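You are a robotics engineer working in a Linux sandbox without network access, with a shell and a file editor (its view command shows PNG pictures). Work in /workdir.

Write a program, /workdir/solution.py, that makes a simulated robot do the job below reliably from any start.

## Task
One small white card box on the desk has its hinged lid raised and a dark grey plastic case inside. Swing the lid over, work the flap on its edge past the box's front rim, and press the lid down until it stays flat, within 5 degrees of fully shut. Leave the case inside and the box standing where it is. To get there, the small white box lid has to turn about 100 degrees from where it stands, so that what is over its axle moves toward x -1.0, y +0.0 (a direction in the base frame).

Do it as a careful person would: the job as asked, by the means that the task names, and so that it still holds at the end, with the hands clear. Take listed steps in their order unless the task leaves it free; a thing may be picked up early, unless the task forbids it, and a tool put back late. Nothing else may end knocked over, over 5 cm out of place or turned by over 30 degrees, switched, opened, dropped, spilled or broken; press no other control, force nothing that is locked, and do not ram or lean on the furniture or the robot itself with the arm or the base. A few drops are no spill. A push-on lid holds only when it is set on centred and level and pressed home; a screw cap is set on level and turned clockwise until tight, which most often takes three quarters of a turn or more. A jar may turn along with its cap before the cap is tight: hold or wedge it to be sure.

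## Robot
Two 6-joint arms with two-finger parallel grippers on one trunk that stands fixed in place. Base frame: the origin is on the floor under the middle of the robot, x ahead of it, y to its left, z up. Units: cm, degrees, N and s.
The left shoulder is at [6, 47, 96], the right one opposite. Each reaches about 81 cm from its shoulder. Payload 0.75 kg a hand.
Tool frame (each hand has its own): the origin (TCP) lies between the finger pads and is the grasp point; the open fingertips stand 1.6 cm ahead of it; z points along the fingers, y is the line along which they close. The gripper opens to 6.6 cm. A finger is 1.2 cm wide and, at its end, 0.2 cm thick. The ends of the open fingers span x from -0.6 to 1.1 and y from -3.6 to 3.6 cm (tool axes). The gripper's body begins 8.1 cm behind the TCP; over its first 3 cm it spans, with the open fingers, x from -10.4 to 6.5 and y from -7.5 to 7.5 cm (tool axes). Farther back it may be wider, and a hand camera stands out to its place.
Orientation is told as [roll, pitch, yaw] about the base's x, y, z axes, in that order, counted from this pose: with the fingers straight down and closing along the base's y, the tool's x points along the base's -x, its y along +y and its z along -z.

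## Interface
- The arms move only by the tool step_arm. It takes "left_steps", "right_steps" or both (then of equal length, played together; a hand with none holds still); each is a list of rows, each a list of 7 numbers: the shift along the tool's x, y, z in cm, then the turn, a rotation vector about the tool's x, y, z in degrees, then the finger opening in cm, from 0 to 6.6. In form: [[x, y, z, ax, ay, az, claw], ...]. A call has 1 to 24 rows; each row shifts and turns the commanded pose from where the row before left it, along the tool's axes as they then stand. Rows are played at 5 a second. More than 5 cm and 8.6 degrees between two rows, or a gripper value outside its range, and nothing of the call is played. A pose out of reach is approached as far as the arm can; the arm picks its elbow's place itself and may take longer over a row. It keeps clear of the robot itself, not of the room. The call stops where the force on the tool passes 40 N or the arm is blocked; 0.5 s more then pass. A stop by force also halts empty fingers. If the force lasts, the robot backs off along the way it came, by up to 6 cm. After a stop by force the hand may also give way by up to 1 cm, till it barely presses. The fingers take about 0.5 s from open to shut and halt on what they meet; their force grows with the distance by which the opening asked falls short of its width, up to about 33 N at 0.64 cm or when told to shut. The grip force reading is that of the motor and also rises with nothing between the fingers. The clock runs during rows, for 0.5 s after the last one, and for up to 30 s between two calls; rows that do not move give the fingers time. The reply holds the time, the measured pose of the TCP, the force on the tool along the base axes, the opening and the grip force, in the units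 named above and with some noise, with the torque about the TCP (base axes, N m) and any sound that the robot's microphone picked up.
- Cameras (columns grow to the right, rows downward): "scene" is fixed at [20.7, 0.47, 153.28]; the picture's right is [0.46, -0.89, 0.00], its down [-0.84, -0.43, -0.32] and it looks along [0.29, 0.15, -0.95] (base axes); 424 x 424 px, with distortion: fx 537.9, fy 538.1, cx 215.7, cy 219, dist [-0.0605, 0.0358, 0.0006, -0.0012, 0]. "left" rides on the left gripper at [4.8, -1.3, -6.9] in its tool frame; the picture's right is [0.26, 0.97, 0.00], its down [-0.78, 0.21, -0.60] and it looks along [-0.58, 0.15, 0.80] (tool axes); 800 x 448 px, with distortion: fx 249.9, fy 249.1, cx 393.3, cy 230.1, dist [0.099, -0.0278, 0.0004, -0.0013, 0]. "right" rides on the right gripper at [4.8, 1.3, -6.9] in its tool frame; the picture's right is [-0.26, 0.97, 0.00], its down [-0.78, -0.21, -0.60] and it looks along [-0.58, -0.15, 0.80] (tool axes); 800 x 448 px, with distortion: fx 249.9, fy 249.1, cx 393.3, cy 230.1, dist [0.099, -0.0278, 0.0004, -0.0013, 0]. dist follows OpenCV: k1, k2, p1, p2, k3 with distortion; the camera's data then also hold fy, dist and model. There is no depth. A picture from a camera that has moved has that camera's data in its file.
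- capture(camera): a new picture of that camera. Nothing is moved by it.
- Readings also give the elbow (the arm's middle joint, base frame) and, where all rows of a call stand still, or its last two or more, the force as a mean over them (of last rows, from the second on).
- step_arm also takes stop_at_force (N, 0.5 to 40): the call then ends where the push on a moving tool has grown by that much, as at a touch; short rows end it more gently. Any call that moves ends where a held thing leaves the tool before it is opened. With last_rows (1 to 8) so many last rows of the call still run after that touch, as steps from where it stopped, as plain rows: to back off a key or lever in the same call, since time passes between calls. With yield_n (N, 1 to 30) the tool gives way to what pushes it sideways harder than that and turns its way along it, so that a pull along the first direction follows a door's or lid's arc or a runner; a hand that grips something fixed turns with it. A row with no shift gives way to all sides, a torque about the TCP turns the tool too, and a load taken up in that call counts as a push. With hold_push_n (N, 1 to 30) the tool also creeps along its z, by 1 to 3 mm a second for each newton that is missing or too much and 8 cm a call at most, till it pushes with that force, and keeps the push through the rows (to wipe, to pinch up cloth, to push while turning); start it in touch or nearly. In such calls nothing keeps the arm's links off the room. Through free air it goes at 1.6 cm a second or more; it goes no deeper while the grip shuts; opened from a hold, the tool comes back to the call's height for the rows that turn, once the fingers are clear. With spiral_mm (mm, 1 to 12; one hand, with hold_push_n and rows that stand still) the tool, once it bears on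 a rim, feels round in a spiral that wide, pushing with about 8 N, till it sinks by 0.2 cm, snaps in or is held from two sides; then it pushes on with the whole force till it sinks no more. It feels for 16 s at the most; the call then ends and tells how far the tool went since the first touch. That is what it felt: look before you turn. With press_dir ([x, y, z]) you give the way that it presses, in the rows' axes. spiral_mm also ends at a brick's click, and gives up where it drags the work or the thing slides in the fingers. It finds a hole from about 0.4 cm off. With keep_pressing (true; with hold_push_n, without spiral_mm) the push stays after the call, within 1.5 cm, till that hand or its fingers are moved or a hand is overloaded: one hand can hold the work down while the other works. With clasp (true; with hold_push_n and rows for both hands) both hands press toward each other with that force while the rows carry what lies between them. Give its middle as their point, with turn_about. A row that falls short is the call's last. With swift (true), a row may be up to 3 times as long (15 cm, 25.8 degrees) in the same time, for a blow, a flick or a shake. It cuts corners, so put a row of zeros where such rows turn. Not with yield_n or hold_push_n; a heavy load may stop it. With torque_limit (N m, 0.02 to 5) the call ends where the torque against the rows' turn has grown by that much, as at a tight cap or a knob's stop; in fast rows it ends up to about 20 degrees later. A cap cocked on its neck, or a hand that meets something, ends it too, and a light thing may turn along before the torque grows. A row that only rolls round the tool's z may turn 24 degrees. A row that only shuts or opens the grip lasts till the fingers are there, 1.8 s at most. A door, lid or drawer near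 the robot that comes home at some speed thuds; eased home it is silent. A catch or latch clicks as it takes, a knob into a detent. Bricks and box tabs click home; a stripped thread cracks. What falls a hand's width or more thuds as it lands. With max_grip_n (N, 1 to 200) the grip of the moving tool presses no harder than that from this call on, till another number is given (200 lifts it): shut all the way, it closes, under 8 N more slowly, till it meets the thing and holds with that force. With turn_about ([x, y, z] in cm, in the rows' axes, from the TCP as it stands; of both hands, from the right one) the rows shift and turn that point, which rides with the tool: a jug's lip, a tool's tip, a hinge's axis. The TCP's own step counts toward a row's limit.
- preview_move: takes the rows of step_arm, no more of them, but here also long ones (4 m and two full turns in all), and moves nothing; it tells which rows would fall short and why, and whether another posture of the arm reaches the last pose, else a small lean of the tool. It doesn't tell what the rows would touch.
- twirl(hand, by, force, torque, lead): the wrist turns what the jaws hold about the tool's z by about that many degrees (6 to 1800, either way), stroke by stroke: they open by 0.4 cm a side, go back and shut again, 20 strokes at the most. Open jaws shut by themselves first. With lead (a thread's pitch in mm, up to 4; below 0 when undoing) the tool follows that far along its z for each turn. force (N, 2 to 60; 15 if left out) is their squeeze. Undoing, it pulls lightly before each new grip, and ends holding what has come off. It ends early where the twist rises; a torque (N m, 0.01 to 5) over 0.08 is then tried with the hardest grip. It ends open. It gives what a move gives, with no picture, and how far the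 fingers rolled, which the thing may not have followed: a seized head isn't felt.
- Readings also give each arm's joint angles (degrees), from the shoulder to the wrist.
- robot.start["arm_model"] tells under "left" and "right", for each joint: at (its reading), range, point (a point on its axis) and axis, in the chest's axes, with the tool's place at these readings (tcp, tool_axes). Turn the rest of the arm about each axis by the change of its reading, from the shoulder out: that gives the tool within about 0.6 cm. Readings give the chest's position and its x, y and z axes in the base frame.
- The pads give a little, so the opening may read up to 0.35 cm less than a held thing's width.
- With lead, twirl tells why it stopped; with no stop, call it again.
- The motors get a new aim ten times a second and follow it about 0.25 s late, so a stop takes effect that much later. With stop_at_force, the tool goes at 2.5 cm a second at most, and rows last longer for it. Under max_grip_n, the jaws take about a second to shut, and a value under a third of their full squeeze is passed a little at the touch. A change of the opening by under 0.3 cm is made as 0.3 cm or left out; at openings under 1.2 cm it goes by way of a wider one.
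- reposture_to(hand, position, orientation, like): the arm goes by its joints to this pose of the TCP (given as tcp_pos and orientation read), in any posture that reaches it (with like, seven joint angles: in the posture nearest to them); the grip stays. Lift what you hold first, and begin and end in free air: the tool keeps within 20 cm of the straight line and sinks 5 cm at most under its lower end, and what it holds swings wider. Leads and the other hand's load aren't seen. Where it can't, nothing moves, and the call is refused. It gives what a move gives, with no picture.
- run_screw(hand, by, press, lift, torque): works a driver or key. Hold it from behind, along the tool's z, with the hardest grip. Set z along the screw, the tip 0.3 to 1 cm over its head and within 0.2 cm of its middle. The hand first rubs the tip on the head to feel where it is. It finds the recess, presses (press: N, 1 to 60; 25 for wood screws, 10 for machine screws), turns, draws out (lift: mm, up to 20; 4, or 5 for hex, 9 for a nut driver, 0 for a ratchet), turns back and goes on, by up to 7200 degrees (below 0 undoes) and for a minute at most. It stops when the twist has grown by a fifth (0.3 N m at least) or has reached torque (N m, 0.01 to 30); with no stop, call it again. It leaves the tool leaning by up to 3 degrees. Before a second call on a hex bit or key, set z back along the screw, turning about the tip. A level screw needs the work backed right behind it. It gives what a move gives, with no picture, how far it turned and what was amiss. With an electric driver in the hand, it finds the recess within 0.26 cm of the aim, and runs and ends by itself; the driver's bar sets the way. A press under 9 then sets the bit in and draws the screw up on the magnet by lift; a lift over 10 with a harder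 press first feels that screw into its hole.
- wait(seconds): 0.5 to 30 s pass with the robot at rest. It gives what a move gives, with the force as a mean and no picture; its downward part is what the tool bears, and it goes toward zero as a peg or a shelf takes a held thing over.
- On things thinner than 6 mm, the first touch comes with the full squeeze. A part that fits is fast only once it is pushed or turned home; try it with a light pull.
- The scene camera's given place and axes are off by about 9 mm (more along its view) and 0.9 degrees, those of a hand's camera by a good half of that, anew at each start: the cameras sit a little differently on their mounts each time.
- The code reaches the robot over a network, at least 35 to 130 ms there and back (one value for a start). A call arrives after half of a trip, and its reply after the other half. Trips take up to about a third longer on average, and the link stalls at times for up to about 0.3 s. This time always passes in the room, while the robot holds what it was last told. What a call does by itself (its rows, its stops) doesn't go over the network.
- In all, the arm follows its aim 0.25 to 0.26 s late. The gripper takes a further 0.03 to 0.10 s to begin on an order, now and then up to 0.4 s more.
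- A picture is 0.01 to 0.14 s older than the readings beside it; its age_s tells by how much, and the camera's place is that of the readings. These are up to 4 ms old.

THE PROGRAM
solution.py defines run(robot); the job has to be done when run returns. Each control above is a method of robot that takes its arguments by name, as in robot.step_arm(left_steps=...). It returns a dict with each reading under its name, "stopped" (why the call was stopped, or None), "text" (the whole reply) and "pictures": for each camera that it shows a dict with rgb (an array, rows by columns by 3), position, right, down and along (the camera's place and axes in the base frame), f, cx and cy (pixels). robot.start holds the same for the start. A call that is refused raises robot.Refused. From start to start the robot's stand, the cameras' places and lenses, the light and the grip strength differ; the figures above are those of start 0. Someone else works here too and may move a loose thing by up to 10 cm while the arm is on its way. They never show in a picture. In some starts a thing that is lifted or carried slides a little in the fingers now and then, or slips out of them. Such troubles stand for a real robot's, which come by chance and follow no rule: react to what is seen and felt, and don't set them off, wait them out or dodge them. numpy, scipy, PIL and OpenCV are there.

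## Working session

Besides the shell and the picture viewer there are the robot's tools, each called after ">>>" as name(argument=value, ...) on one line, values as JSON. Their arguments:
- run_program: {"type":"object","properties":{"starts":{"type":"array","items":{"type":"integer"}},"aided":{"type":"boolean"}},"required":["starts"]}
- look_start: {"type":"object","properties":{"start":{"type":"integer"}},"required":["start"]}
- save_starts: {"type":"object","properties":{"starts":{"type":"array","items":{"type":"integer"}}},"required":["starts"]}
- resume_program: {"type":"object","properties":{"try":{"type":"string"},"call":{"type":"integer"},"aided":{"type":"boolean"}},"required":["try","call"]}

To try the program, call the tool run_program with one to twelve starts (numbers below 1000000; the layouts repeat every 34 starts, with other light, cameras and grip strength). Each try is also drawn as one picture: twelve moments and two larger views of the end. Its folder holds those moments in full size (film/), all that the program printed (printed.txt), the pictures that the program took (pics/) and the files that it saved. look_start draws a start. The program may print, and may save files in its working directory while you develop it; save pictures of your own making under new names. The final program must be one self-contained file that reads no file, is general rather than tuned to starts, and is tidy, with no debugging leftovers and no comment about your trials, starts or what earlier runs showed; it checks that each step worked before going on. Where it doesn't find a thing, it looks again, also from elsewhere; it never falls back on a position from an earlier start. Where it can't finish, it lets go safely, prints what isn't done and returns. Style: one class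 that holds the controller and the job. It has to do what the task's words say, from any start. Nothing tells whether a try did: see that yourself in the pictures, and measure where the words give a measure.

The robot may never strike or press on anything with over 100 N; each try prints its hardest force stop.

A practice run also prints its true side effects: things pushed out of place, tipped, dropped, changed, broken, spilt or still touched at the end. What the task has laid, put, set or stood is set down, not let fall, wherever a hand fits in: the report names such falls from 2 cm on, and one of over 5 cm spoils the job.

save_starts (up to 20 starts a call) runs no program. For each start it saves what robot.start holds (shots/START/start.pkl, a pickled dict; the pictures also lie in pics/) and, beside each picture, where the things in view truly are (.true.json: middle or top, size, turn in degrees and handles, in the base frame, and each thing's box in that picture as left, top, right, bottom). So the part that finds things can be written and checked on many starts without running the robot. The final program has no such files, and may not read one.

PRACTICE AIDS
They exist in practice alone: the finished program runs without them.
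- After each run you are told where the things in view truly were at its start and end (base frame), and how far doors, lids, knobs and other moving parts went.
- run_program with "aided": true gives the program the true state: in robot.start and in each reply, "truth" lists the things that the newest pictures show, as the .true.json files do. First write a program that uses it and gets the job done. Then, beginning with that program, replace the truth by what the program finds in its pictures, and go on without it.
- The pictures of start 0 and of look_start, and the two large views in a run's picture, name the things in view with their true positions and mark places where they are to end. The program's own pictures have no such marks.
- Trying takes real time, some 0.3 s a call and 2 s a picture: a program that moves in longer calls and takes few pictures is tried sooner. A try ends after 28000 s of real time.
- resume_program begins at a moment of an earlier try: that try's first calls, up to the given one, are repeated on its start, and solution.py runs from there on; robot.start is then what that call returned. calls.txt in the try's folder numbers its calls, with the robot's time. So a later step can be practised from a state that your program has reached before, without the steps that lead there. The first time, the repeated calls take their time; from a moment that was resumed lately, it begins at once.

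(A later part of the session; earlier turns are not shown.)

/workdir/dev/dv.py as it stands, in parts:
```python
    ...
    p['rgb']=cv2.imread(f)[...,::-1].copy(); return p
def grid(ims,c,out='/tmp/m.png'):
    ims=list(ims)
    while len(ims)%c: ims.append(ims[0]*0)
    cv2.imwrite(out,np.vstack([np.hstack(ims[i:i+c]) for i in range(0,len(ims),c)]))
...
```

>>> run_program(starts=[2006,2009,2012,2015,2018,2040,2043,2046,2049,2052,2007,2008])

```text
start 2006: the program ran to its end; ended at 128 s after 79 calls; force stops 0; side effects: none; picture: runs/033_start2006/film.png
truly, at the start (base frame, cm): small white box lid middle [54.0, 6.1, 76.4], turned to 99.6 degrees (shut 0.0, open 150.0); small white box tuck flap middle [54.1, 6.1, 79.5], turned to -36.6 degrees (shut -40.0, open 20.0); board case middle [50.5, 6.0, 72.0], turned -90.0 degrees; small white box middle [50.4, 6.0, 71.9], turned -90.0 degrees; brown camera box middle [55.5, 5.1, 73.0], turned -91.0 degrees; desk crank middle [40.7, 9.6, 60.2], turned to -0.0 degrees (shut 0.0, open 14400.0); right ear cup middle [66.7, 3.1, 75.6], turned to 0.0 degrees (shut 0.0, open 25.0); computer mouse middle [45.8, 35.5, 59.0], turned -77.0 degrees; mouse mat middle [48.9, 35.4, 56.9], turned -90.0 degrees; headphones middle [69.6, -3.9, 74.4], turned -90.0 degrees; left ear cup middle [72.5, 3.1, 75.6], turned to -0.0 degrees (shut 0.0, open -25.0); right key middle [39.6, 47.0, 59.3], slid to -0.0 (shut 0.0, open 0.4)
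truly, at the end (base frame, cm): small white box lid middle [50.6, 5.9, 73.3], turned to -0.0 degrees (shut 0.0, open 150.0); small white box middle [50.6, 5.9, 71.9], turned -85.0 degrees; brown camera box middle [55.5, 5.1, 73.0], turned -90.0 degrees; brown camera box lid middle [57.0, 5.1, 73.0], turned to -0.0 degrees (shut 0.0, open 150.0); computer mouse middle [45.8, 35.5, 59.0], turned -77.0 degrees; desk crank middle [40.7, 9.6, 60.2], turned to -0.0 degrees (shut 0.0, open 14400.0); right key middle [39.6, 47.0, 59.3], slid to -0.0 (shut 0.0, open 0.4)
truly, parts that move: small white box lid turns from 0 (shut) to 150 (open) degrees: 99.6 at the start, -0 to 99.6 on the way, -0 at the end; small white box tuck flap turns from -40 (shut) to 20 (open) degrees: -36.6 at the start, -36.9 to 20 on the way, -0.2 at the end; desk crank turns from 0 (shut) to 14400 (open) degrees: -0 at the start, -0 to -0 on the way, -0 at the end; right ear cup turns from 0 (shut) to 25 (open) degrees: 0 at the start, 0 to 0 on the way, 0 at the end; left ear cup turns from 0 (shut) to -25 (open) degrees: -0 at the start, -0 to -0 on the way, -0 at the end; right key slides from 0 (shut) to 4 (open) mm: -0 at the start, -0 to -0 on the way, -0 at the end; Up key slides from 0 (shut) to 4 (open) mm: -0 at the start, -0 to -0 on the way, -0 at the end; down key slides from 0 (shut) to 4 (open) mm: -0 at the start, -0 to -0 on the way, -0 at the end
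Drawing back: the box is out of the right hand's reach.
The box is shut: its flap is inside and its lid 0.0 degrees from flat.

start 2009: the program ran to its end; ended at 116 s after 80 calls; force stops 0; side effects: none; picture: runs/033_start2009/film.png
truly, at the start (base frame, cm): small white box lid middle [54.0, 6.1, 76.4], turned to 99.6 degrees (shut 0.0, open 150.0); small white box tuck flap middle [54.1, 6.1, 79.5], turned to -36.6 degrees (shut -40.0, open 20.0); board case middle [50.5, 6.0, 72.0], turned -90.0 degrees; small white box middle [50.4, 6.0, 71.9], turned -90.0 degrees; brown camera box middle [55.5, 5.1, 73.0], turned -91.0 degrees; brown camera box lid middle [57.0, 5.1, 73.0], turned to -0.0 degrees (shut 0.0, open 150.0); headphones middle [69.6, -3.9, 74.4], turned -90.0 degrees; right ear cup middle [66.7, 3.1, 75.6], turned to 0.0 degrees (shut 0.0, open 25.0); desk crank middle [40.7, 9.6, 60.2], turned to -0.0 degrees (shut 0.0, open 14400.0); left ear cup middle [72.5, 3.1, 75.6], turned to -0.0 degrees (shut 0.0, open -25.0); headphone pouch middle [74.5, 0.9, 71.2], turned -90.0 degrees
truly, at the end (base frame, cm): small white box lid middle [50.8, 6.0, 73.3], turned to -0.0 degrees (shut 0.0, open 150.0); small white box middle [50.8, 6.0, 71.9], turned -86.0 degrees; brown camera box middle [55.6, 5.1, 73.0], turned -89.0 degrees; brown camera box lid middle [57.1, 5.1, 73.0], turned to -0.0 degrees (shut 0.0, open 150.0); computer mouse middle [45.8, 35.5, 59.0], turned -77.0 degrees; desk crank middle [40.7, 9.6, 60.2], turned to -0.0 degrees (shut 0.0, open 14400.0); right key middle [39.6, 47.0, 59.3], slid to -0.0 (shut 0.0, open 0.4)
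truly, parts that move: small white box lid turns from 0 (shut) to 150 (open) degrees: 99.6 at the start, -0 to 99.6 on the way, -0 at the end; small white box tuck flap turns from -40 (shut) to 20 (open) degrees: -36.6 at the start, -36.9 to 20 on the way, -0.2 at the end; brown camera box lid turns from 0 (shut) to 150 (open) degrees: -0 at the start, -0 to -0 on the way, -0 at the end; right ear cup turns from 0 (shut) to 25 (open) degrees: 0 at the start, 0 to 0 on the way, 0 at the end; desk crank turns from 0 (shut) to 14400 (open) degrees: -0 at the start, -0 to -0 on the way, -0 at the end; left ear cup turns from 0 (shut) to -25 (open) degrees: -0 at the start, -0 to -0 on the way, -0 at the end; right key slides from 0 (shut) to 4 (open) mm: -0 at the start, -0 to -0 on the way, -0 at the end; Up key slides from 0 (shut) to 4 (open) mm: -0 at the start, -0 to -0 on the way, -0 at the end
The box is shut: its flap is inside and its lid 0.0 degrees from flat.

start 2012: the program ran to its end; ended at 109 s after 82 calls; force stops 0; side effects: none; picture: runs/033_start2012/film.png
truly, at the start (base frame, cm): small white box lid middle [54.0, 6.1, 76.4], turned to 99.6 degrees (shut 0.0, open 150.0); small white box tuck flap middle [54.1, 6.1, 79.5], turned to -36.6 degrees (shut -40.0, open 20.0); board case middle [50.5, 6.0, 72.0], turned -90.0 degrees; small white box middle [50.4, 6.0, 71.9], turned -90.0 degrees; brown camera box middle [55.5, 5.1, 73.0], turned -91.0 degrees; brown camera box lid middle [57.0, 5.1, 73.0], turned to -0.0 degrees (shut 0.0, open 150.0); desk crank middle [40.7, 9.6, 60.2], turned to -0.0 degrees (shut 0.0, open 14400.0); right ear cup middle [66.7, 3.1, 75.6], turned to 0.0 degrees (shut 0.0, open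 25.0); computer mouse middle [45.8, 35.5, 59.0], turned -77.0 degrees
truly, at the end (base frame, cm): small white box lid middle [50.6, 6.2, 73.3], turned to -0.0 degrees (shut 0.0, open 150.0); small white box middle [50.6, 6.2, 71.9], turned -87.0 degrees; brown camera box middle [55.5, 5.1, 73.0], turned -91.0 degrees; brown camera box lid middle [57.0, 5.1, 73.0], turned to -0.0 degrees (shut 0.0, open 150.0); computer mouse middle [45.8, 35.5, 59.0], turned -77.0 degrees; desk crank middle [40.7, 9.6, 60.2], turned to -0.0 degrees (shut 0.0, open 14400.0)
truly, parts that move: small white box lid turns from 0 (shut) to 150 (open) degrees: 99.6 at the start, -0 to 99.6 on the way, -0 at the end; small white box tuck flap turns from -40 (shut) to 20 (open) degrees: -36.6 at the start, -36.9 to 20 on the way, -0.2 at the end; brown camera box lid turns from 0 (shut) to 150 (open) degrees: -0 at the start, -0 to -0 on the way, -0 at the end; desk crank turns from 0 (shut) to 14400 (open) degrees: -0 at the start, -0 to -0 on the way, -0 at the end; right ear cup turns from 0 (shut) to 25 (open) degrees: 0 at the start, 0 to 0 on the way, 0 at the end; right key slides from 0 (shut) to 4 (open) mm: -0 at the start, -0 to -0 on the way, -0 at the end; left ear cup turns from 0 (shut) to -25 (open) degrees: -0 at the start, -0 to -0 on the way, -0 at the end
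The box is shut: its flap is inside and its lid 0.2 degrees from flat.

start 2015: the program ran to its end; ended at 114 s after 88 calls; force stops 0; side effects: none; picture: runs/033_start2015/film.png
truly, at the start (base frame, cm): small white box lid middle [54.0, 6.1, 76.4], turned to 99.6 degrees (shut 0.0, open 150.0); small white box tuck flap middle [54.1, 6.1, 79.5], turned to -36.6 degrees (shut -40.0, open 20.0); board case middle [50.5, 6.0, 72.0], turned -90.0 degrees; small white box middle [50.4, 6.0, 71.9], turned -90.0 degrees; brown camera box middle [55.5, 5.1, 73.0], turned -91.0 degrees; brown camera box lid middle [57.0, 5.1, 73.0], turned to -0.0 degrees (shut 0.0, open 150.0); right ear cup middle [66.7, 3.1, 75.6], turned to 0.0 degrees (shut 0.0, open 25.0); desk crank middle [40.7, 9.6, 60.2], turned to -0.0 degrees (shut 0.0, open 14400.0); right speaker grille middle [81.1, 28.3, 84.9], turned -91.0 degrees
truly, at the end (base frame, cm): small white box lid middle [50.7, 6.1, 73.3], turned to -0.0 degrees (shut 0.0, open 150.0); small white box middle [50.7, 6.1, 71.9], turned -88.0 degrees; brown camera box middle [55.5, 5.1, 73.0], turned -91.0 degrees; brown camera box lid middle [57.0, 5.1, 73.0], turned to -0.0 degrees (shut 0.0, open 150.0); computer mouse middle [45.8, 35.5, 59.0], turned -77.0 degrees; desk crank middle [40.7, 9.6, 60.2], turned to -0.0 degrees (shut 0.0, open 14400.0)
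truly, parts that move: small white box lid turns from 0 (shut) to 150 (open) degrees: 99.6 at the start, -0 to 99.6 on the way, -0 at the end; small white box tuck flap turns from -40 (shut) to 20 (open) degrees: -36.6 at the start, -36.9 to 20 on the way, -0.2 at the end; brown camera box lid turns from 0 (shut) to 150 (open) degrees: -0 at the start, -0 to -0 on the way, -0 at the end; right ear cup turns from 0 (shut) to 25 (open) degrees: 0 at the start, 0 to 0 on the way, 0 at the end; desk crank turns from 0 (shut) to 14400 (open) degrees: -0 at the start, -0 to -0 on the way, -0 at the end; left ear cup turns from 0 (shut) to -25 (open) degrees: -0 at the start, -0 to -0 on the way, -0 at the end; right key slides from 0 (shut) to 4 (open) mm: -0 at the start, -0 to -0 on the way, -0 at the end; down key slides from 0 (shut) to 4 (open) mm: -0 at the start, -0 to -0 on the way, -0 at the end
The box is shut: its flap is inside and its lid 0.1 degrees from flat.

start 2018: the program ran to its end; ended at 116 s after 78 calls; force stops 0; side effects: none; picture: runs/033_start2018/film.png
truly, at the start (base frame, cm): small white box lid middle [54.0, 6.1, 76.4], turned to 99.6 degrees (shut 0.0, open 150.0); small white box tuck flap middle [54.1, 6.1, 79.5], turned to -36.6 degrees (shut -40.0, open 20.0); board case middle [50.5, 6.0, 72.0], turned -90.0 degrees; small white box middle [50.4, 6.0, 71.9], turned -90.0 degrees; brown camera box middle [55.5, 5.1, 73.0], turned -91.0 degrees; brown camera box lid middle [57.0, 5.1, 73.0], turned to -0.0 degrees (shut 0.0, open 150.0); right ear cup middle [66.7, 3.1, 75.6], turned to 0.0 degrees (shut 0.0, open 25.0); right speaker grille middle [81.1, 28.3, 84.9], turned -91.0 degrees; desk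 crank middle [40.7, 9.6, 60.2], turned to -0.0 degrees (shut 0.0, open 14400.0); computer mouse middle [45.8, 35.5, 59.0], turned -77.0 degrees; left ear cup middle [72.5, 3.1, 75.6], turned to -0.0 degrees (shut 0.0, open -25.0); mouse mat middle [48.9, 35.4, 56.9], turned -90.0 degrees; headphones middle [69.6, -3.9, 74.4], turned -90.0 degrees; right key middle [39.6, 47.0, 59.3], slid to -0.0 (shut 0.0, open 0.4); Up key middle [41.5, 48.9, 59.4], slid to -0.0 (shut 0.0, open 0.4); down key middle [39.6, 48.9, 59.3], slid to -0.0 (shut 0.0, open 0.4)
truly, at the end (base frame, cm): small white box lid middle [50.8, 6.1, 73.3], turned to -0.0 degrees (shut 0.0, open 150.0); small white box middle [50.8, 6.1, 71.9], turned -88.0 degrees; brown camera box middle [55.6, 5.1, 73.0], turned -90.0 degrees; brown camera box lid middle [57.1, 5.1, 73.0], turned to -0.0 degrees (shut 0.0, open 150.0); computer mouse middle [45.8, 35.5, 59.0], turned -77.0 degrees; desk crank middle [40.7, 9.6, 60.2], turned to -0.0 degrees (shut 0.0, open 14400.0); right key middle [39.6, 47.0, 59.3], slid to -0.0 (shut 0.0, open 0.4)
truly, parts that move: small white box lid turns from 0 (shut) to 150 (open) degrees: 99.6 at the start, -0 to 99.6 on the way, -0 at the end; small white box tuck flap turns from -40 (shut) to 20 (open) degrees: -36.6 at the start, -36.9 to 20 on the way, -0.2 at the end; brown camera box lid turns from 0 (shut) to 150 (open) degrees: -0 at the start, -0 to -0 on the way, -0 at the end; right ear cup turns from 0 (shut) to 25 (open) degrees: 0 at the start, 0 to 0 on the way, 0 at the end; desk crank turns from 0 (shut) to 14400 (open) degrees: -0 at the start, -0 to -0 on the way, -0 at the end; left ear cup turns from 0 (shut) to -25 (open) degrees: -0 at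 the start, -0 to -0 on the way, -0 at the end; right key slides from 0 (shut) to 4 (open) mm: -0 at the start, -0 to -0 on the way, -0 at the end; Up key slides from 0 (shut) to 4 (open) mm: -0 at the start, -0 to -0 on the way, -0 at the end
The box is shut: its flap is inside and its lid 0.0 degrees from flat.

start 2040: the program ran to its end; ended at 109 s after 78 calls; force stops 0; side effects: none; picture: runs/033_start2040/film.png
truly, at the start (base frame, cm): small white box lid middle [54.0, 6.1, 76.4], turned to 99.6 degrees (shut 0.0, open 150.0); small white box tuck flap middle [54.1, 6.1, 79.5], turned to -36.6 degrees (shut -40.0, open 20.0); right clamp knob middle [42.7, 23.7, 63.7], turned to 0.0 degrees (shut 0.0, open 90.0); board case middle [50.5, 6.0, 72.0], turned -90.0 degrees; small white box middle [50.4, 6.0, 71.9], turned -90.0 degrees; brown camera box middle [55.5, 5.1, 73.0], turned -91.0 degrees; brown camera box lid middle [57.0, 5.1, 73.0], turned to -0.0 degrees (shut 0.0, open 150.0); computer mouse middle [45.8, 35.5, 59.0], turned -77.0 degrees; desk crank middle [40.7, 9.6, 60.2], turned to -0.0 degrees (shut 0.0, open 14400.0); mouse mat middle [48.9, 35.4, 56.9], turned -90.0 degrees; right ear cup middle [66.7, 3.1, 75.6], turned to 0.0 degrees (shut 0.0, open 25.0); right key middle [39.6, 47.0, 59.3], slid to -0.0 (shut 0.0, open 0.4); Up key middle [41.5, 48.9, 59.4], slid to -0.0 (shut 0.0, open 0.4); down key middle [39.6, 48.9, 59.3], slid to -0.0 (shut 0.0, open 0.4); left key middle [39.6, 50.8, 59.3], slid to -0.0 (shut 0.0, open 0.4); right speaker grille middle [81.1, 28.3, 84.9], turned -91.0 degrees
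truly, at the end (base frame, cm): small white box lid middle [50.5, 6.2, 73.3], turned to -0.0 degrees (shut 0.0, open 150.0); small white box middle [50.5, 6.2, 71.9], turned -89.0 degrees; brown camera box middle [55.5, 5.1, 73.0], turned -91.0 degrees; brown camera box lid middle [57.0, 5.1, 73.0], turned to -0.0 degrees (shut 0.0, open 150.0); computer mouse middle [45.8, 35.5, 59.0], turned -77.0 degrees; desk crank middle [40.7, 9.6, 60.2], turned to -0.0 degrees (shut 0.0, open 14400.0); right key middle [39.6, 47.0, 59.3], slid to -0.0 (shut 0.0, open 0.4)
truly, parts that move: small white box lid turns from 0 (shut) to 150 (open) degrees: 99.6 at the start, -0 to 99.6 on the way, -0 at the end; small white box tuck flap turns from -40 (shut) to 20 (open) degrees: -36.6 at the start, -36.9 to 20 on the way, -0.2 at the end; right clamp knob turns from 0 (shut) to 90 (open) degrees: 0 at the start, 0 to 0 on the way, 0 at the end; brown camera box lid turns from 0 (shut) to 150 (open) degrees: -0 at the start, -0 to -0 on the way, -0 at the end; desk crank turns from 0 (shut) to 14400 (open) degrees: -0 at the start, -0 to -0 on the way, -0 at the end; right ear cup turns from 0 (shut) to 25 (open) degrees: 0 at the start, 0 to 0 on the way, 0 at the end; right key slides from 0 (shut) to 4 (open) mm: -0 at the start, -0 to -0 on the way, -0 at the end; Up key slides from 0 (shut) to 4 (open) mm: -0 at the start, -0 to -0 on the way, -0 at the end
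The box is shut: its flap is inside and its lid 0.0 degrees from flat.

start 2043: the program ran to its end; ended at 109 s after 76 calls; force stops 0; side effects: none; picture: runs/033_start2043/film.png
truly, at the start (base frame, cm): small white box lid middle [54.0, 6.1, 76.4], turned to 99.6 degrees (shut 0.0, open 150.0); small white box tuck flap middle [54.1, 6.1, 79.5], turned to -36.6 degrees (shut -40.0, open 20.0); board case middle [50.5, 6.0, 72.0], turned -90.0 degrees; small white box middle [50.4, 6.0, 71.9], turned -90.0 degrees; brown camera box middle [55.5, 5.1, 73.0], turned -91.0 degrees; brown camera box lid middle [57.0, 5.1, 73.0], turned to -0.0 degrees (shut 0.0, open 150.0); right ear cup middle [66.7, 3.1, 75.6], turned to 0.0 degrees (shut 0.0, open 25.0); right speaker grille middle [81.1, 28.3, 84.9], turned -91.0 degrees; desk crank middle [40.7, 9.6, 60.2], turned to -0.0 degrees (shut 0.0, open 14400.0); headphones middle [69.6, -3.9, 74.4], turned -90.0 degrees; computer mouse middle [45.8, 35.5, 59.0], turned -77.0 degrees
truly, at the end (base frame, cm): small white box lid middle [50.8, 6.0, 73.3], turned to -0.0 degrees (shut 0.0, open 150.0); small white box middle [50.8, 6.0, 71.9], turned -87.0 degrees; brown camera box middle [55.5, 5.1, 73.0], turned -90.0 degrees; brown camera box lid middle [57.0, 5.1, 73.0], turned to -0.0 degrees (shut 0.0, open 150.0); computer mouse middle [45.8, 35.5, 59.0], turned -77.0 degrees; desk crank middle [40.7, 9.6, 60.2], turned to -0.0 degrees (shut 0.0, open 14400.0)
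truly, parts that move: small white box lid turns from 0 (shut) to 150 (open) degrees: 99.6 at the start, -0 to 99.6 on the way, -0 at the end; small white box tuck flap turns from -40 (shut) to 20 (open) degrees: -36.6 at the start, -36.9 to 20 on the way, -0.2 at the end; brown camera box lid turns from 0 (shut) to 150 (open) degrees: -0 at the start, -0 to -0 on the way, -0 at the end; right ear cup turns from 0 (shut) to 25 (open) degrees: 0 at the start, 0 to 0 on the way, 0 at the end; desk crank turns from 0 (shut) to 14400 (open) degrees: -0 at the start, -0 to -0 on the way, -0 at the end; left ear cup turns from 0 (shut) to -25 (open) degrees: -0 at the start, -0 to -0 on the way, -0 at the end; right key slides from 0 (shut) to 4 (open) mm: -0 at the start, -0 to -0 on the way, -0 at the end; down key slides from 0 (shut) to 4 (open) mm: -0 at the start, -0 to -0 on the way, -0 at the end
The box is shut: its flap is inside and its lid 0.0 degrees from flat.

start 2046: the program ran to its end; ended at 111 s after 82 calls; force stops 0; side effects: none; picture: runs/033_start2046/film.png
truly, at the start (base frame, cm): small white box lid middle [54.0, 6.1, 76.4], turned to 99.6 degrees (shut 0.0, open 150.0); small white box tuck flap middle [54.1, 6.1, 79.5], turned to -36.6 degrees (shut -40.0, open 20.0); board case middle [50.5, 6.0, 72.0], turned -90.0 degrees; small white box middle [50.4, 6.0, 71.9], turned -90.0 degrees; brown camera box middle [55.5, 5.1, 73.0], turned -91.0 degrees; brown camera box lid middle [57.0, 5.1, 73.0], turned to -0.0 degrees (shut 0.0, open 150.0); computer mouse middle [45.8, 35.5, 59.0], turned -77.0 degrees; right speaker grille middle [81.1, 28.3, 84.9], turned -91.0 degrees; mouse mat middle [48.9, 35.4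, 56.9], turned -90.0 degrees; wooden writing slope middle [55.7, 62.4, 74.1], turned -89.0 degrees; right key middle [39.6, 47.0, 59.3], slid to -0.0 (shut 0.0, open 0.4); right ear cup middle [66.7, 3.1, 75.6], turned to 0.0 degrees (shut 0.0, open 25.0); Up key middle [41.5, 48.9, 59.4], slid to -0.0 (shut 0.0, open 0.4); down key middle [39.6, 48.9, 59.3], slid to -0.0 (shut 0.0, open 0.4); desk crank middle [40.7, 9.6, 60.2], turned to -0.0 degrees (shut 0.0, open 14400.0); left key middle [39.6, 50.8, 59.3], slid to -0.0 (shut 0.0, open 0.4)
truly, at the end (base frame, cm): small white box lid middle [50.6, 6.2, 73.3], turned to -0.0 degrees (shut 0.0, open 150.0); small white box middle [50.6, 6.2, 71.9], turned -89.0 degrees; brown camera box middle [55.5, 5.1, 73.0], turned -91.0 degrees; brown camera box lid middle [57.0, 5.1, 73.0], turned to -0.0 degrees (shut 0.0, open 150.0); computer mouse middle [45.8, 35.5, 59.0], turned -77.0 degrees; desk crank middle [40.7, 9.6, 60.2], turned to -0.0 degrees (shut 0.0, open 14400.0); right key middle [39.6, 47.0, 59.3], slid to -0.0 (shut 0.0, open 0.4)
truly, parts that move: small white box lid turns from 0 (shut) to 150 (open) degrees: 99.6 at the start, -0 to 99.6 on the way, -0 at the end; small white box tuck flap turns from -40 (shut) to 20 (open) degrees: -36.6 at the start, -36.9 to 19.6 on the way, -0.2 at the end; brown camera box lid turns from 0 (shut) to 150 (open) degrees: -0 at the start, -0 to -0 on the way, -0 at the end; right key slides from 0 (shut) to 4 (open) mm: -0 at the start, -0 to -0 on the way, -0 at the end; right ear cup turns from 0 (shut) to 25 (open) degrees: 0 at the start, 0 to 0 on the way, 0 at the end; Up key slides from 0 (shut) to 4 (open) mm: -0 at the start, -0 to -0 on the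 way, -0 at the end; down key slides from 0 (shut) to 4 (open) mm: -0 at the start, -0 to -0 on the way, -0 at the end; desk crank turns from 0 (shut) to 14400 (open) degrees: -0 at the start, -0 to -0 on the way, -0 at the end
The box is shut: its flap is inside and its lid 0.0 degrees from flat.

start 2049: the program ran to its end; ended at 156 s after 105 calls; force stops 0; side effects: none; picture: runs/033_start2049/film.png
truly, at the start (base frame, cm): small white box lid middle [54.0, 6.1, 76.4], turned to 99.6 degrees (shut 0.0, open 150.0); small white box tuck flap middle [54.1, 6.1, 79.5], turned to -36.6 degrees (shut -40.0, open 20.0); board case middle [50.5, 6.0, 72.0], turned -90.0 degrees; small white box middle [50.4, 6.0, 71.9], turned -90.0 degrees; brown camera box middle [55.5, 5.1, 73.0], turned -91.0 degrees; brown camera box lid middle [57.0, 5.1, 73.0], turned to -0.0 degrees (shut 0.0, open 150.0); right speaker grille middle [81.1, 28.3, 84.9], turned -91.0 degrees; right ear cup middle [66.7, 3.1, 75.6], turned to 0.0 degrees (shut 0.0, open 25.0); computer mouse middle [45.8, 35.5, 59.0], turned -77.0 degrees; wooden writing slope middle [55.7, 62.4, 74.1], turned -89.0 degrees; headphones middle [69.6, -3.9, 74.4], turned -90.0 degrees; desk crank middle [40.7, 9.6, 60.2], turned to -0.0 degrees (shut 0.0, open 14400.0); mouse mat middle [48.9, 35.4, 56.9], turned -90.0 degrees
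truly, at the end (base frame, cm): small white box lid middle [49.5, 7.9, 73.9], turned to 10.7 degrees (shut 0.0, open 150.0); small white box tuck flap middle [46.7, 9.2, 74.0], turned to -36.9 degrees (shut -40.0, open 20.0); board case middle [49.6, 7.9, 72.0], turned -114.0 degrees; small white box middle [49.5, 7.9, 71.9], turned -114.0 degrees; brown camera box middle [55.6, 5.1, 73.0], turned -91.0 degrees; brown camera box lid middle [57.1, 5.1, 73.0], turned to -0.0 degrees (shut 0.0, open 150.0); computer mouse middle [45.8, 35.5, 59.0], turned -77.0 degrees; desk crank middle [40.7, 9.6, 60.2], turned to -0.0 degrees (shut 0.0, open 14400.0); right key middle [39.6, 47.0, 59.3], slid to -0.0 (shut 0.0, open 0.4)
truly, parts that move: small white box lid turns from 0 (shut) to 150 (open) degrees: 99.6 at the start, 6.6 to 99.6 on the way, 10.7 at the end; small white box tuck flap turns from -40 (shut) to 20 (open) degrees: -36.6 at the start, -36.9 to 4.6 on the way, -36.9 at the end; brown camera box lid turns from 0 (shut) to 150 (open) degrees: -0 at the start, -0 to -0 on the way, -0 at the end; right ear cup turns from 0 (shut) to 25 (open) degrees: 0 at the start, 0 to 0 on the way, 0 at the end; desk crank turns from 0 (shut) to 14400 (open) degrees: -0 at the start, -0 to -0 on the way, -0 at the end; left ear cup turns from 0 (shut) to -25 (open) degrees: -0 at the start, -0 to -0 on the way, -0 at the end; right key slides from 0 (shut) to 4 (open) mm: -0 at the start, -0 to -0 on the way, -0 at the end; Up key slides from 0 (shut) to 4 (open) mm: -0 at the start, -0 to -0 on the way, -0 at the end
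Drawing back: the right camera does not show the box where it was.
Drawing back: the box is out of the right hand's reach.
Drawing back: the box is out of the right hand's reach.
Drawing back: the box is out of the right hand's reach.
Drawing back: the box is out of the right hand's reach.
Not done: the box is not known to be shut, as the box is out of the right hand's reach.

start 2052: the program ran to its end; ended at 246 s after 157 calls; force stops 0; side effects: box case tipped; case goods tipped; box case was pushed out of place; box case lid is still touched; box case flap is still touched; box case lid does not stay where it was left; picture: runs/033_start2052/film.png
truly, at the start (base frame, cm): small white box lid middle [54.0, 6.1, 76.4], turned to 99.6 degrees (shut 0.0, open 150.0); small white box tuck flap middle [54.1, 6.1, 79.5], turned to -36.6 degrees (shut -40.0, open 20.0); board case middle [50.5, 6.0, 72.0], turned -90.0 degrees; small white box middle [50.4, 6.0, 71.9], turned -90.0 degrees; brown camera box middle [55.5, 5.1, 73.0], turned -91.0 degrees; brown camera box lid middle [57.0, 5.1, 73.0], turned to -0.0 degrees (shut 0.0, open 150.0); right ear cup middle [66.7, 3.1, 75.6], turned to 0.0 degrees (shut 0.0, open 25.0); headphones middle [69.6, -3.9, 74.4], turned -90.0 degrees; left ear cup middle [72.5, 3.1, 75.6], turned to -0.0 degrees (shut 0.0, open -25.0); desk crank middle [40.7, 9.6, 60.2], turned to -0.0 degrees (shut 0.0, open 14400.0); right speaker grille middle [81.1, 28.3, 84.9], turned -91.0 degrees; computer mouse middle [45.8, 35.5, 59.0], turned -77.0 degrees; headphone pouch middle [74.5, 0.8, 71.2], turned -90.0 degrees; mouse mat middle [48.9, 35.4, 56.9], turned -90.0 degrees
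truly, at the end (base frame, cm): small white box lid middle [34.4, -25.8, 95.9], turned to 102.5 degrees (shut 0.0, open 150.0); small white box tuck flap middle [36.5, -24.2, 97.6], turned to -35.1 degrees (shut -40.0, open 20.0); small white box middle [30.8, -25.3, 91.4], turned 155.0 degrees; brown camera box middle [55.6, 5.1, 73.0], turned -89.0 degrees; brown camera box lid middle [57.1, 5.1, 73.0], turned to -0.0 degrees (shut 0.0, open 150.0); computer mouse middle [45.8, 35.5, 59.0], turned -77.0 degrees; desk crank middle [40.7, 9.6, 60.2], turned to -0.0 degrees (shut 0.0, open 14400.0); right key middle [39.6, 47.0, 59.3], slid to -0.0 (shut 0.0, open 0.4); mouse mat middle [48.9, 35.4, 56.9], turned -90.0 degrees
truly, parts that move: small white box lid turns from 0 (shut) to 150 (open) degrees: 99.6 at the start, -0 to 106.8 on the way, 102.5 at the end; small white box tuck flap turns from -40 (shut) to 20 (open) degrees: -36.6 at the start, -36.9 to 20 on the way, -35.1 at the end; brown camera box lid turns from 0 (shut) to 150 (open) degrees: -0 at the start, -0 to -0 on the way, -0 at the end; right ear cup turns from 0 (shut) to 25 (open) degrees: 0 at the start, 0 to 0 on the way, 0 at the end; left ear cup turns from 0 (shut) to -25 (open) degrees: -0 at the start, -0 to -0 on the way, -0 at the end; desk crank turns from 0 (shut) to 14400 (open) degrees: -0 at the start, -0 to -0 on the way, -0 at the end; right key slides from 0 (shut) to 4 (open) mm: -0 at the start, -0 to -0 on the way, -0 at the end; Up key slides from 0 (shut) to 4 (open) mm: -0 at the start, -0 to -0 on the way, -0 at the end
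Drawing back: the left camera does not show the box where it was.
Drawing back: the right camera does not show the box where it was.
Drawing back: the right camera does not show the box where it was.
Drawing back: the right camera does not show the box where it was.
Drawing back: the right camera does not show the box where it was.
Not done: the box is not known to be shut, as the right camera does not show the box where it was.

start 2007: the program ran to its end; ended at 113 s after 80 calls; force stops 0; side effects: none; picture: runs/033_start2007/film.png
truly, at the start (base frame, cm): small white box lid middle [49.0, -3.9, 76.4], turned to 99.6 degrees (shut 0.0, open 150.0); small white box tuck flap middle [49.1, -3.9, 79.5], turned to -36.6 degrees (shut -40.0, open 20.0); brown camera box middle [50.5, -4.9, 73.0], turned -91.0 degrees; board case middle [45.5, -4.0, 72.0], turned -90.0 degrees; small white box middle [45.4, -4.0, 71.9], turned -90.0 degrees; brown camera box lid middle [52.0, -4.9, 73.0], turned to -0.0 degrees (shut 0.0, open 150.0); right ear cup middle [61.7, -6.9, 75.6], turned to 0.0 degrees (shut 0.0, open 25.0); headphones middle [64.6, -13.9, 74.4], turned -90.0 degrees; left ear cup middle [67.5, -6.9, 75.6], turned to -0.0 degrees (shut 0.0, open -25.0); desk crank middle [35.7, -0.4, 60.2], turned to -0.0 degrees (shut 0.0, open 14400.0); headphone pouch middle [69.5, -9.1, 71.2], turned -90.0 degrees; computer mouse middle [40.8, 25.5, 59.0], turned -77.0 degrees
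truly, at the end (base frame, cm): small white box lid middle [45.7, -3.9, 73.3], turned to -0.0 degrees (shut 0.0, open 150.0); brown camera box middle [50.5, -4.9, 73.0], turned -90.0 degrees; small white box middle [45.7, -3.9, 71.9], turned -86.0 degrees; brown camera box lid middle [52.0, -4.9, 73.0], turned to -0.0 degrees (shut 0.0, open 150.0); wooden writing slope middle [50.6, 52.4, 74.1], turned -89.0 degrees; headphones middle [64.6, -13.9, 74.4], turned -90.0 degrees; right ear cup middle [61.7, -6.9, 75.6], turned to 0.0 degrees (shut 0.0, open 25.0); right key middle [34.6, 37.0, 59.3], slid to -0.0 (shut 0.0, open 0.4); computer mouse middle [40.8, 25.5, 59.0], turned -77.0 degrees; Up key middle [36.5, 38.9, 59.4], slid to -0.0 (shut 0.0, open 0.4); down key middle [34.6, 38.9, 59.3], slid to -0.0 (shut 0.0, open 0.4); left key middle [34.6, 40.8, 59.3], slid to -0.0 (shut 0.0, open 0.4); right ctrl key middle [34.6, 43.4, 59.3], slid to -0.0 (shut 0.0, open 0.4); mouse mat middle [43.9, 25.4, 56.9], turned -90.0 degrees; right speaker grille middle [76.1, 18.3, 84.9], turned -91.0 degrees; right shift key middle [36.5, 44.8, 59.4], slid to -0.0 (shut 0.0, open 0.4)
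truly, parts that move: small white box lid turns from 0 (shut) to 150 (open) degrees: 99.6 at the start, -0 to 99.6 on the way, -0 at the end; small white box tuck flap turns from -40 (shut) to 20 (open) degrees: -36.6 at the start, -36.9 to 20 on the way, -0.2 at the end; brown camera box lid turns from 0 (shut) to 150 (open) degrees: -0 at the start, -0 to -0 on the way, -0 at the end; right ear cup turns from 0 (shut) to 25 (open) degrees: 0 at the start, 0 to 0 on the way, 0 at the end; left ear cup turns from 0 (shut) to -25 (open) degrees: -0 at the start, -0 to -0 on the way, -0 at the end; desk crank turns from 0 (shut) to 14400 (open) degrees: -0 at the start, -0 to -0 on the way, -0 at the end; right key slides from 0 (shut) to 4 (open) mm: -0 at the start, -0 to -0 on the way, -0 at the end; Up key slides from 0 (shut) to 4 (open) mm: -0 at the start, -0 to -0 on the way, -0 at the end
The box is shut: its flap is inside and its lid 0.0 degrees from flat.

start 2008: the program ran to its end; ended at 108 s after 78 calls; force stops 0; side effects: none; picture: runs/033_start2008/film.png
truly, at the start (base frame, cm): small white box lid middle [49.0, 1.1, 76.4], turned to 99.6 degrees (shut 0.0, open 150.0); small white box tuck flap middle [49.1, 1.1, 79.5], turned to -36.6 degrees (shut -40.0, open 20.0); board case middle [45.5, 1.0, 72.0], turned -90.0 degrees; brown camera box middle [50.5, 0.1, 73.0], turned -91.0 degrees; small white box middle [45.4, 1.0, 71.9], turned -90.0 degrees; brown camera box lid middle [52.0, 0.1, 73.0], turned to -0.0 degrees (shut 0.0, open 150.0); headphones middle [64.6, -8.9, 74.4], turned -90.0 degrees; right ear cup middle [61.7, -1.9, 75.6], turned to 0.0 degrees (shut 0.0, open 25.0); left ear cup middle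 [67.5, -1.9, 75.6], turned to -0.0 degrees (shut 0.0, open -25.0); right speaker grille middle [76.1, 23.3, 84.9], turned -91.0 degrees; desk crank middle [35.7, 4.6, 60.2], turned to -0.0 degrees (shut 0.0, open 14400.0); headphone pouch middle [69.5, -4.2, 71.2], turned -90.0 degrees; computer mouse middle [40.8, 30.5, 59.0], turned -77.0 degrees; mouse mat middle [43.9, 30.4, 56.9], turned -90.0 degrees
truly, at the end (base frame, cm): small white box lid middle [45.7, 1.1, 73.3], turned to -0.0 degrees (shut 0.0, open 150.0); small white box middle [45.7, 1.1, 71.9], turned -88.0 degrees; brown camera box middle [50.5, 0.1, 73.0], turned -90.0 degrees; computer mouse middle [40.8, 30.5, 59.0], turned -77.0 degrees; brown camera box lid middle [52.0, 0.1, 73.0], turned to -0.0 degrees (shut 0.0, open 150.0); wooden writing slope middle [50.7, 57.4, 74.1], turned -89.0 degrees; headphones middle [64.6, -8.9, 74.4], turned -90.0 degrees; right speaker grille middle [76.1, 23.3, 84.9], turned -91.0 degrees; right key middle [34.6, 42.0, 59.3], slid to -0.0 (shut 0.0, open 0.4); down key middle [34.6, 43.9, 59.3], slid to -0.0 (shut 0.0, open 0.4); mouse mat middle [43.9, 30.4, 56.9], turned -90.0 degrees; right ear cup middle [61.7, -1.9, 75.6], turned to 0.0 degrees (shut 0.0, open 25.0); left key middle [34.6, 45.8, 59.3], slid to -0.0 (shut 0.0, open 0.4)
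truly, parts that move: small white box lid turns from 0 (shut) to 150 (open) degrees: 99.6 at the start, 0 to 99.6 on the way, -0 at the end; small white box tuck flap turns from -40 (shut) to 20 (open) degrees: -36.6 at the start, -36.9 to 20 on the way, -0.2 at the end; brown camera box lid turns from 0 (shut) to 150 (open) degrees: -0 at the start, -0 to -0 on the way, -0 at the end; right ear cup turns from 0 (shut) to 25 (open) degrees: 0 at the start, 0 to 0 on the way, 0 at the end; left ear cup turns from 0 (shut) to -25 (open) degrees: -0 at the start, -0 to -0 on the way, -0 at the end; desk crank turns from 0 (shut) to 14400 (open) degrees: -0 at the start, -0 to -0 on the way, -0 at the end; right key slides from 0 (shut) to 4 (open) mm: -0 at the start, -0 to -0 on the way, -0 at the end; down key slides from 0 (shut) to 4 (open) mm: -0 at the start, -0 to -0 on the way, -0 at the end
The box is shut: its flap is inside and its lid 0.0 degrees from flat.
```

View /workdir/runs/033_start2052/film.png

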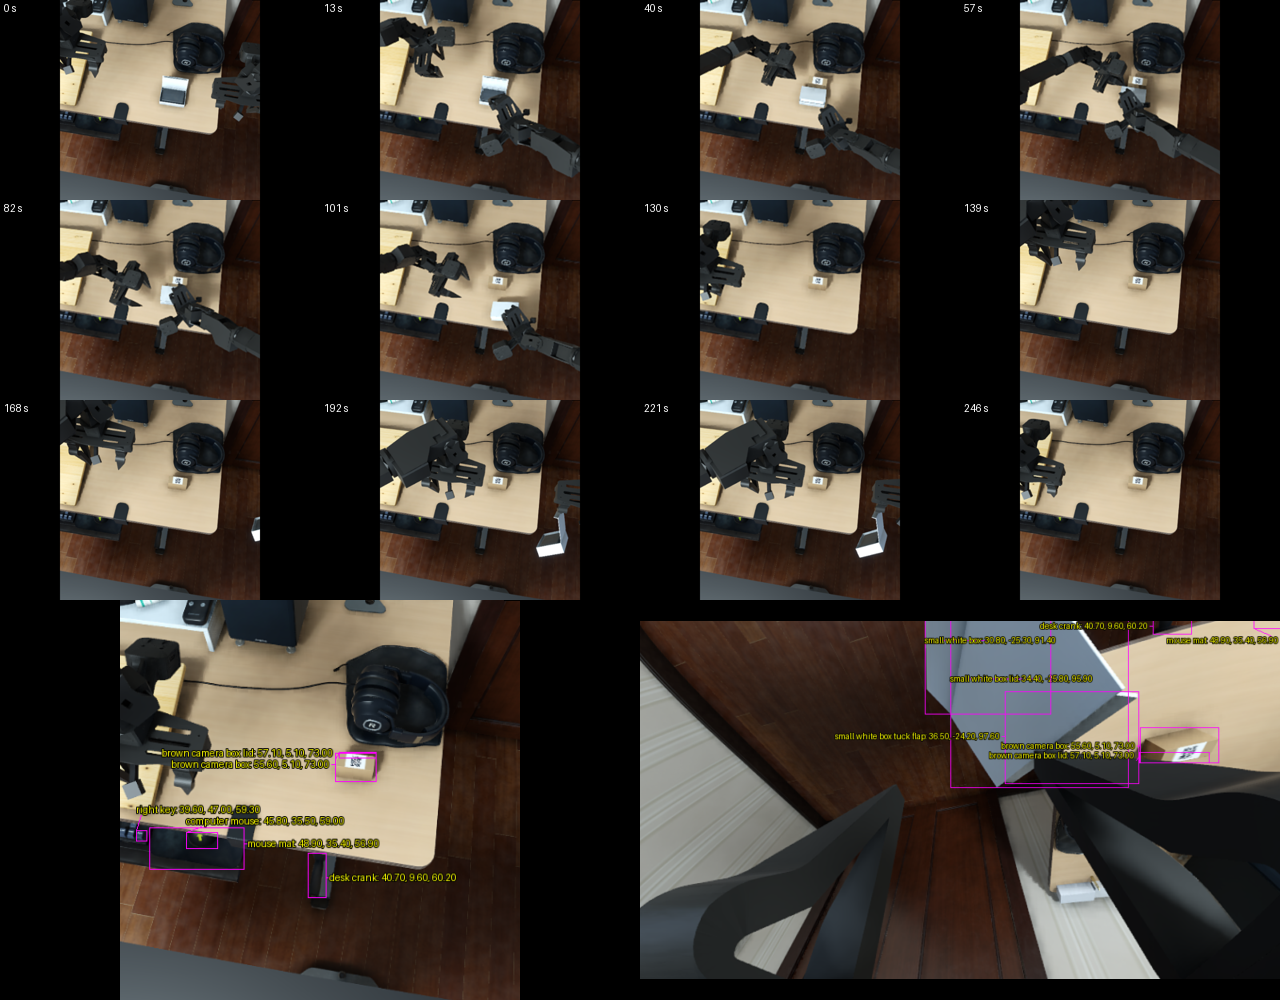

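```bash
cd /workdir; cut -c1-60 runs/033_start2052/calls.txt | head -130 | paste - - - | sed 's/  */ /g'; ls runs/033_start2052/pics | grep png | tr '\n' ' '
```

```text
1 1.8 s step_arm	2 2.8 s step_arm	3 2.9 s capture
4 7.6 s step_arm	5 7.9 s capture	6 11.5 s step_arm
7 11.5 s capture	8 13.3 s step_arm	9 13.4 s capture
10 17.1 s step_arm	11 18.7 s step_arm	12 18.8 s capture
13 21.8 s step_arm	14 21.9 s capture	15 23.0 s capture
16 25.3 s step_arm	17 26.7 s step_arm	18 28.1 s step_arm
19 28.2 s capture	20 30.3 s step_arm	21 34.9 s step_arm
22 35.0 s capture	23 37.2 s step_arm	24 37.3 s capture
25 38.8 s step_arm	26 40.2 s step_arm	27 40.3 s capture
28 42.6 s step_arm	29 42.6 s capture	30 44.4 s step_arm
31 44.4 s capture	32 45.5 s step_arm	33 45.6 s capture
34 47.9 s step_arm	35 48.0 s capture	36 49.9 s step_arm
37 50.1 s capture	38 51.2 s step_arm	39 51.2 s capture
40 53.5 s step_arm	41 53.6 s capture	42 55.6 s step_arm
43 55.7 s capture	44 57.0 s step_arm	45 57.1 s capture
46 58.3 s step_arm	47 58.4 s capture	48 60.0 s step_arm
49 60.0 s capture	50 62.5 s step_arm	51 62.6 s capture
52 65.2 s step_arm	53 68.6 s step_arm	54 70.0 s step_arm
55 71.8 s step_arm	56 73.2 s step_arm	57 74.6 s step_arm
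58 74.7 s capture	59 75.9 s capture	60 78.1 s step_arm
61 78.2 s capture	62 79.3 s step_arm	63 82.3 s step_arm
64 82.4 s capture	65 86.2 s step_arm	66 88.2 s step_arm
67 88.2 s capture	68 90.3 s step_arm	69 91.9 s step_arm
70 92.9 s step_arm	71 93.9 s step_arm	72 94.0 s capture
73 100.5 s capture	74 109.5 s step_arm	75 109.6 s capture
76 110.8 s step_arm	77 112.2 s step_arm	78 114.0 s step_arm
79 114.1 s capture	80 116.6 s step_arm	81 121.8 s step_arm
82 123.2 s step_arm	83 125.2 s step_arm	84 129.8 s step_arm
85 131.2 s step_arm	86 131.2 s capture	87 131.7 s capture
88 131.8 s capture	89 133.5 s step_arm	90 135.1 s step_arm
91 135.2 s capture	92 135.6 s capture	93 135.8 s capture
94 137.4 s step_arm	95 138.8 s step_arm	96 138.9 s capture
97 139.3 s capture	98 139.5 s capture	99 144.7 s step_arm
100 144.8 s capture	101 153.3 s step_arm	102 158.3 s step_arm
103 159.8 s step_arm	104 159.9 s capture	105 160.3 s capture
106 160.4 s capture	107 162.3 s step_arm	108 163.9 s step_arm
109 164.0 s capture	110 164.4 s capture	111 164.6 s capture
112 166.2 s step_arm	113 167.5 s step_arm	114 167.7 s capture
115 168.1 s capture	116 168.2 s capture	117 173.4 s step_arm
118 173.5 s capture	119 181.5 s step_arm	120 186.5 s step_arm
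121 187.9 s step_arm	122 188.0 s capture	123 188.6 s capture
124 188.7 s capture	125 190.4 s step_arm	126 191.9 s step_arm
127 192.0 s capture	128 192.4 s capture	129 192.5 s capture
130 194.1 s step_arm		
000_left.png 000_right.png 000_scene.png 003_scene.png 005_right.png 008_left.png 011_right.png 015_left.png 017_right.png 018_left.png 023_left.png 027_right.png 029_right.png 033_left.png 035_right.png 037_right.png 040_right.png 042_right.png 044_right.png 047_right.png 049_right.png 051_right.png 054_right.png 056_right.png 058_right.png 061_right.png 070_right.png 071_left.png 073_left.png 077_right.png 081_right.png 087_right.png 088_left.png 092_left.png 096_left.png 106_scene.png 107_right.png 108_left.png 111_scene.png 112_right.png 113_left.png 116_scene.png 117_right.png 118_left.png 120_right.png 125_scene.png 126_right.png 127_left.png 130_scene.png 131_right.png 132_left.png 135_scene.png 136_right.png 137_left.png 139_right.png 144_scene.png 145_right.png 146_left.png 149_scene.png 150_right.png 151_left.png 154_scene.png 155_right.png 156_left.png 158_right.png 163_scene.png 164_right.png 165_left.png 168_scene.png 169_right.png 170_left.png 173_scene.png 174_right.png 175_left.png 177_right.png 
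```

```bash
cd /workdir; cat > dev/seq.py <<'E'
import sys,cv2,numpy as np,glob
d=sys.argv[1]; ims=[]
for n in sys.argv[2:]:
    f=glob.glob(f'{d}/pics/{int(n):03d}_*.png')[0]; im=cv2.imread(f)
    im=im[:300,200:600].copy() if im.shape[1]==800 else cv2.resize(im,(400,300))
    cv2.putText(im,f[-13:-4],(5,20),0,0.6,(0,255,255),2); ims.append(im)
while len(ims)%4: ims.append(ims[0]*0)
cv2.imwrite('/tmp/m.png',np.vstack([np.hstack(ims[i:i+4]) for i in range(0,len(ims),4)]))
E
python3 dev/seq.py runs/033_start2052 47 49 51 54 56 58 61 70 71 73 77 81 87 88 92 96
```

```text
(no output)
```

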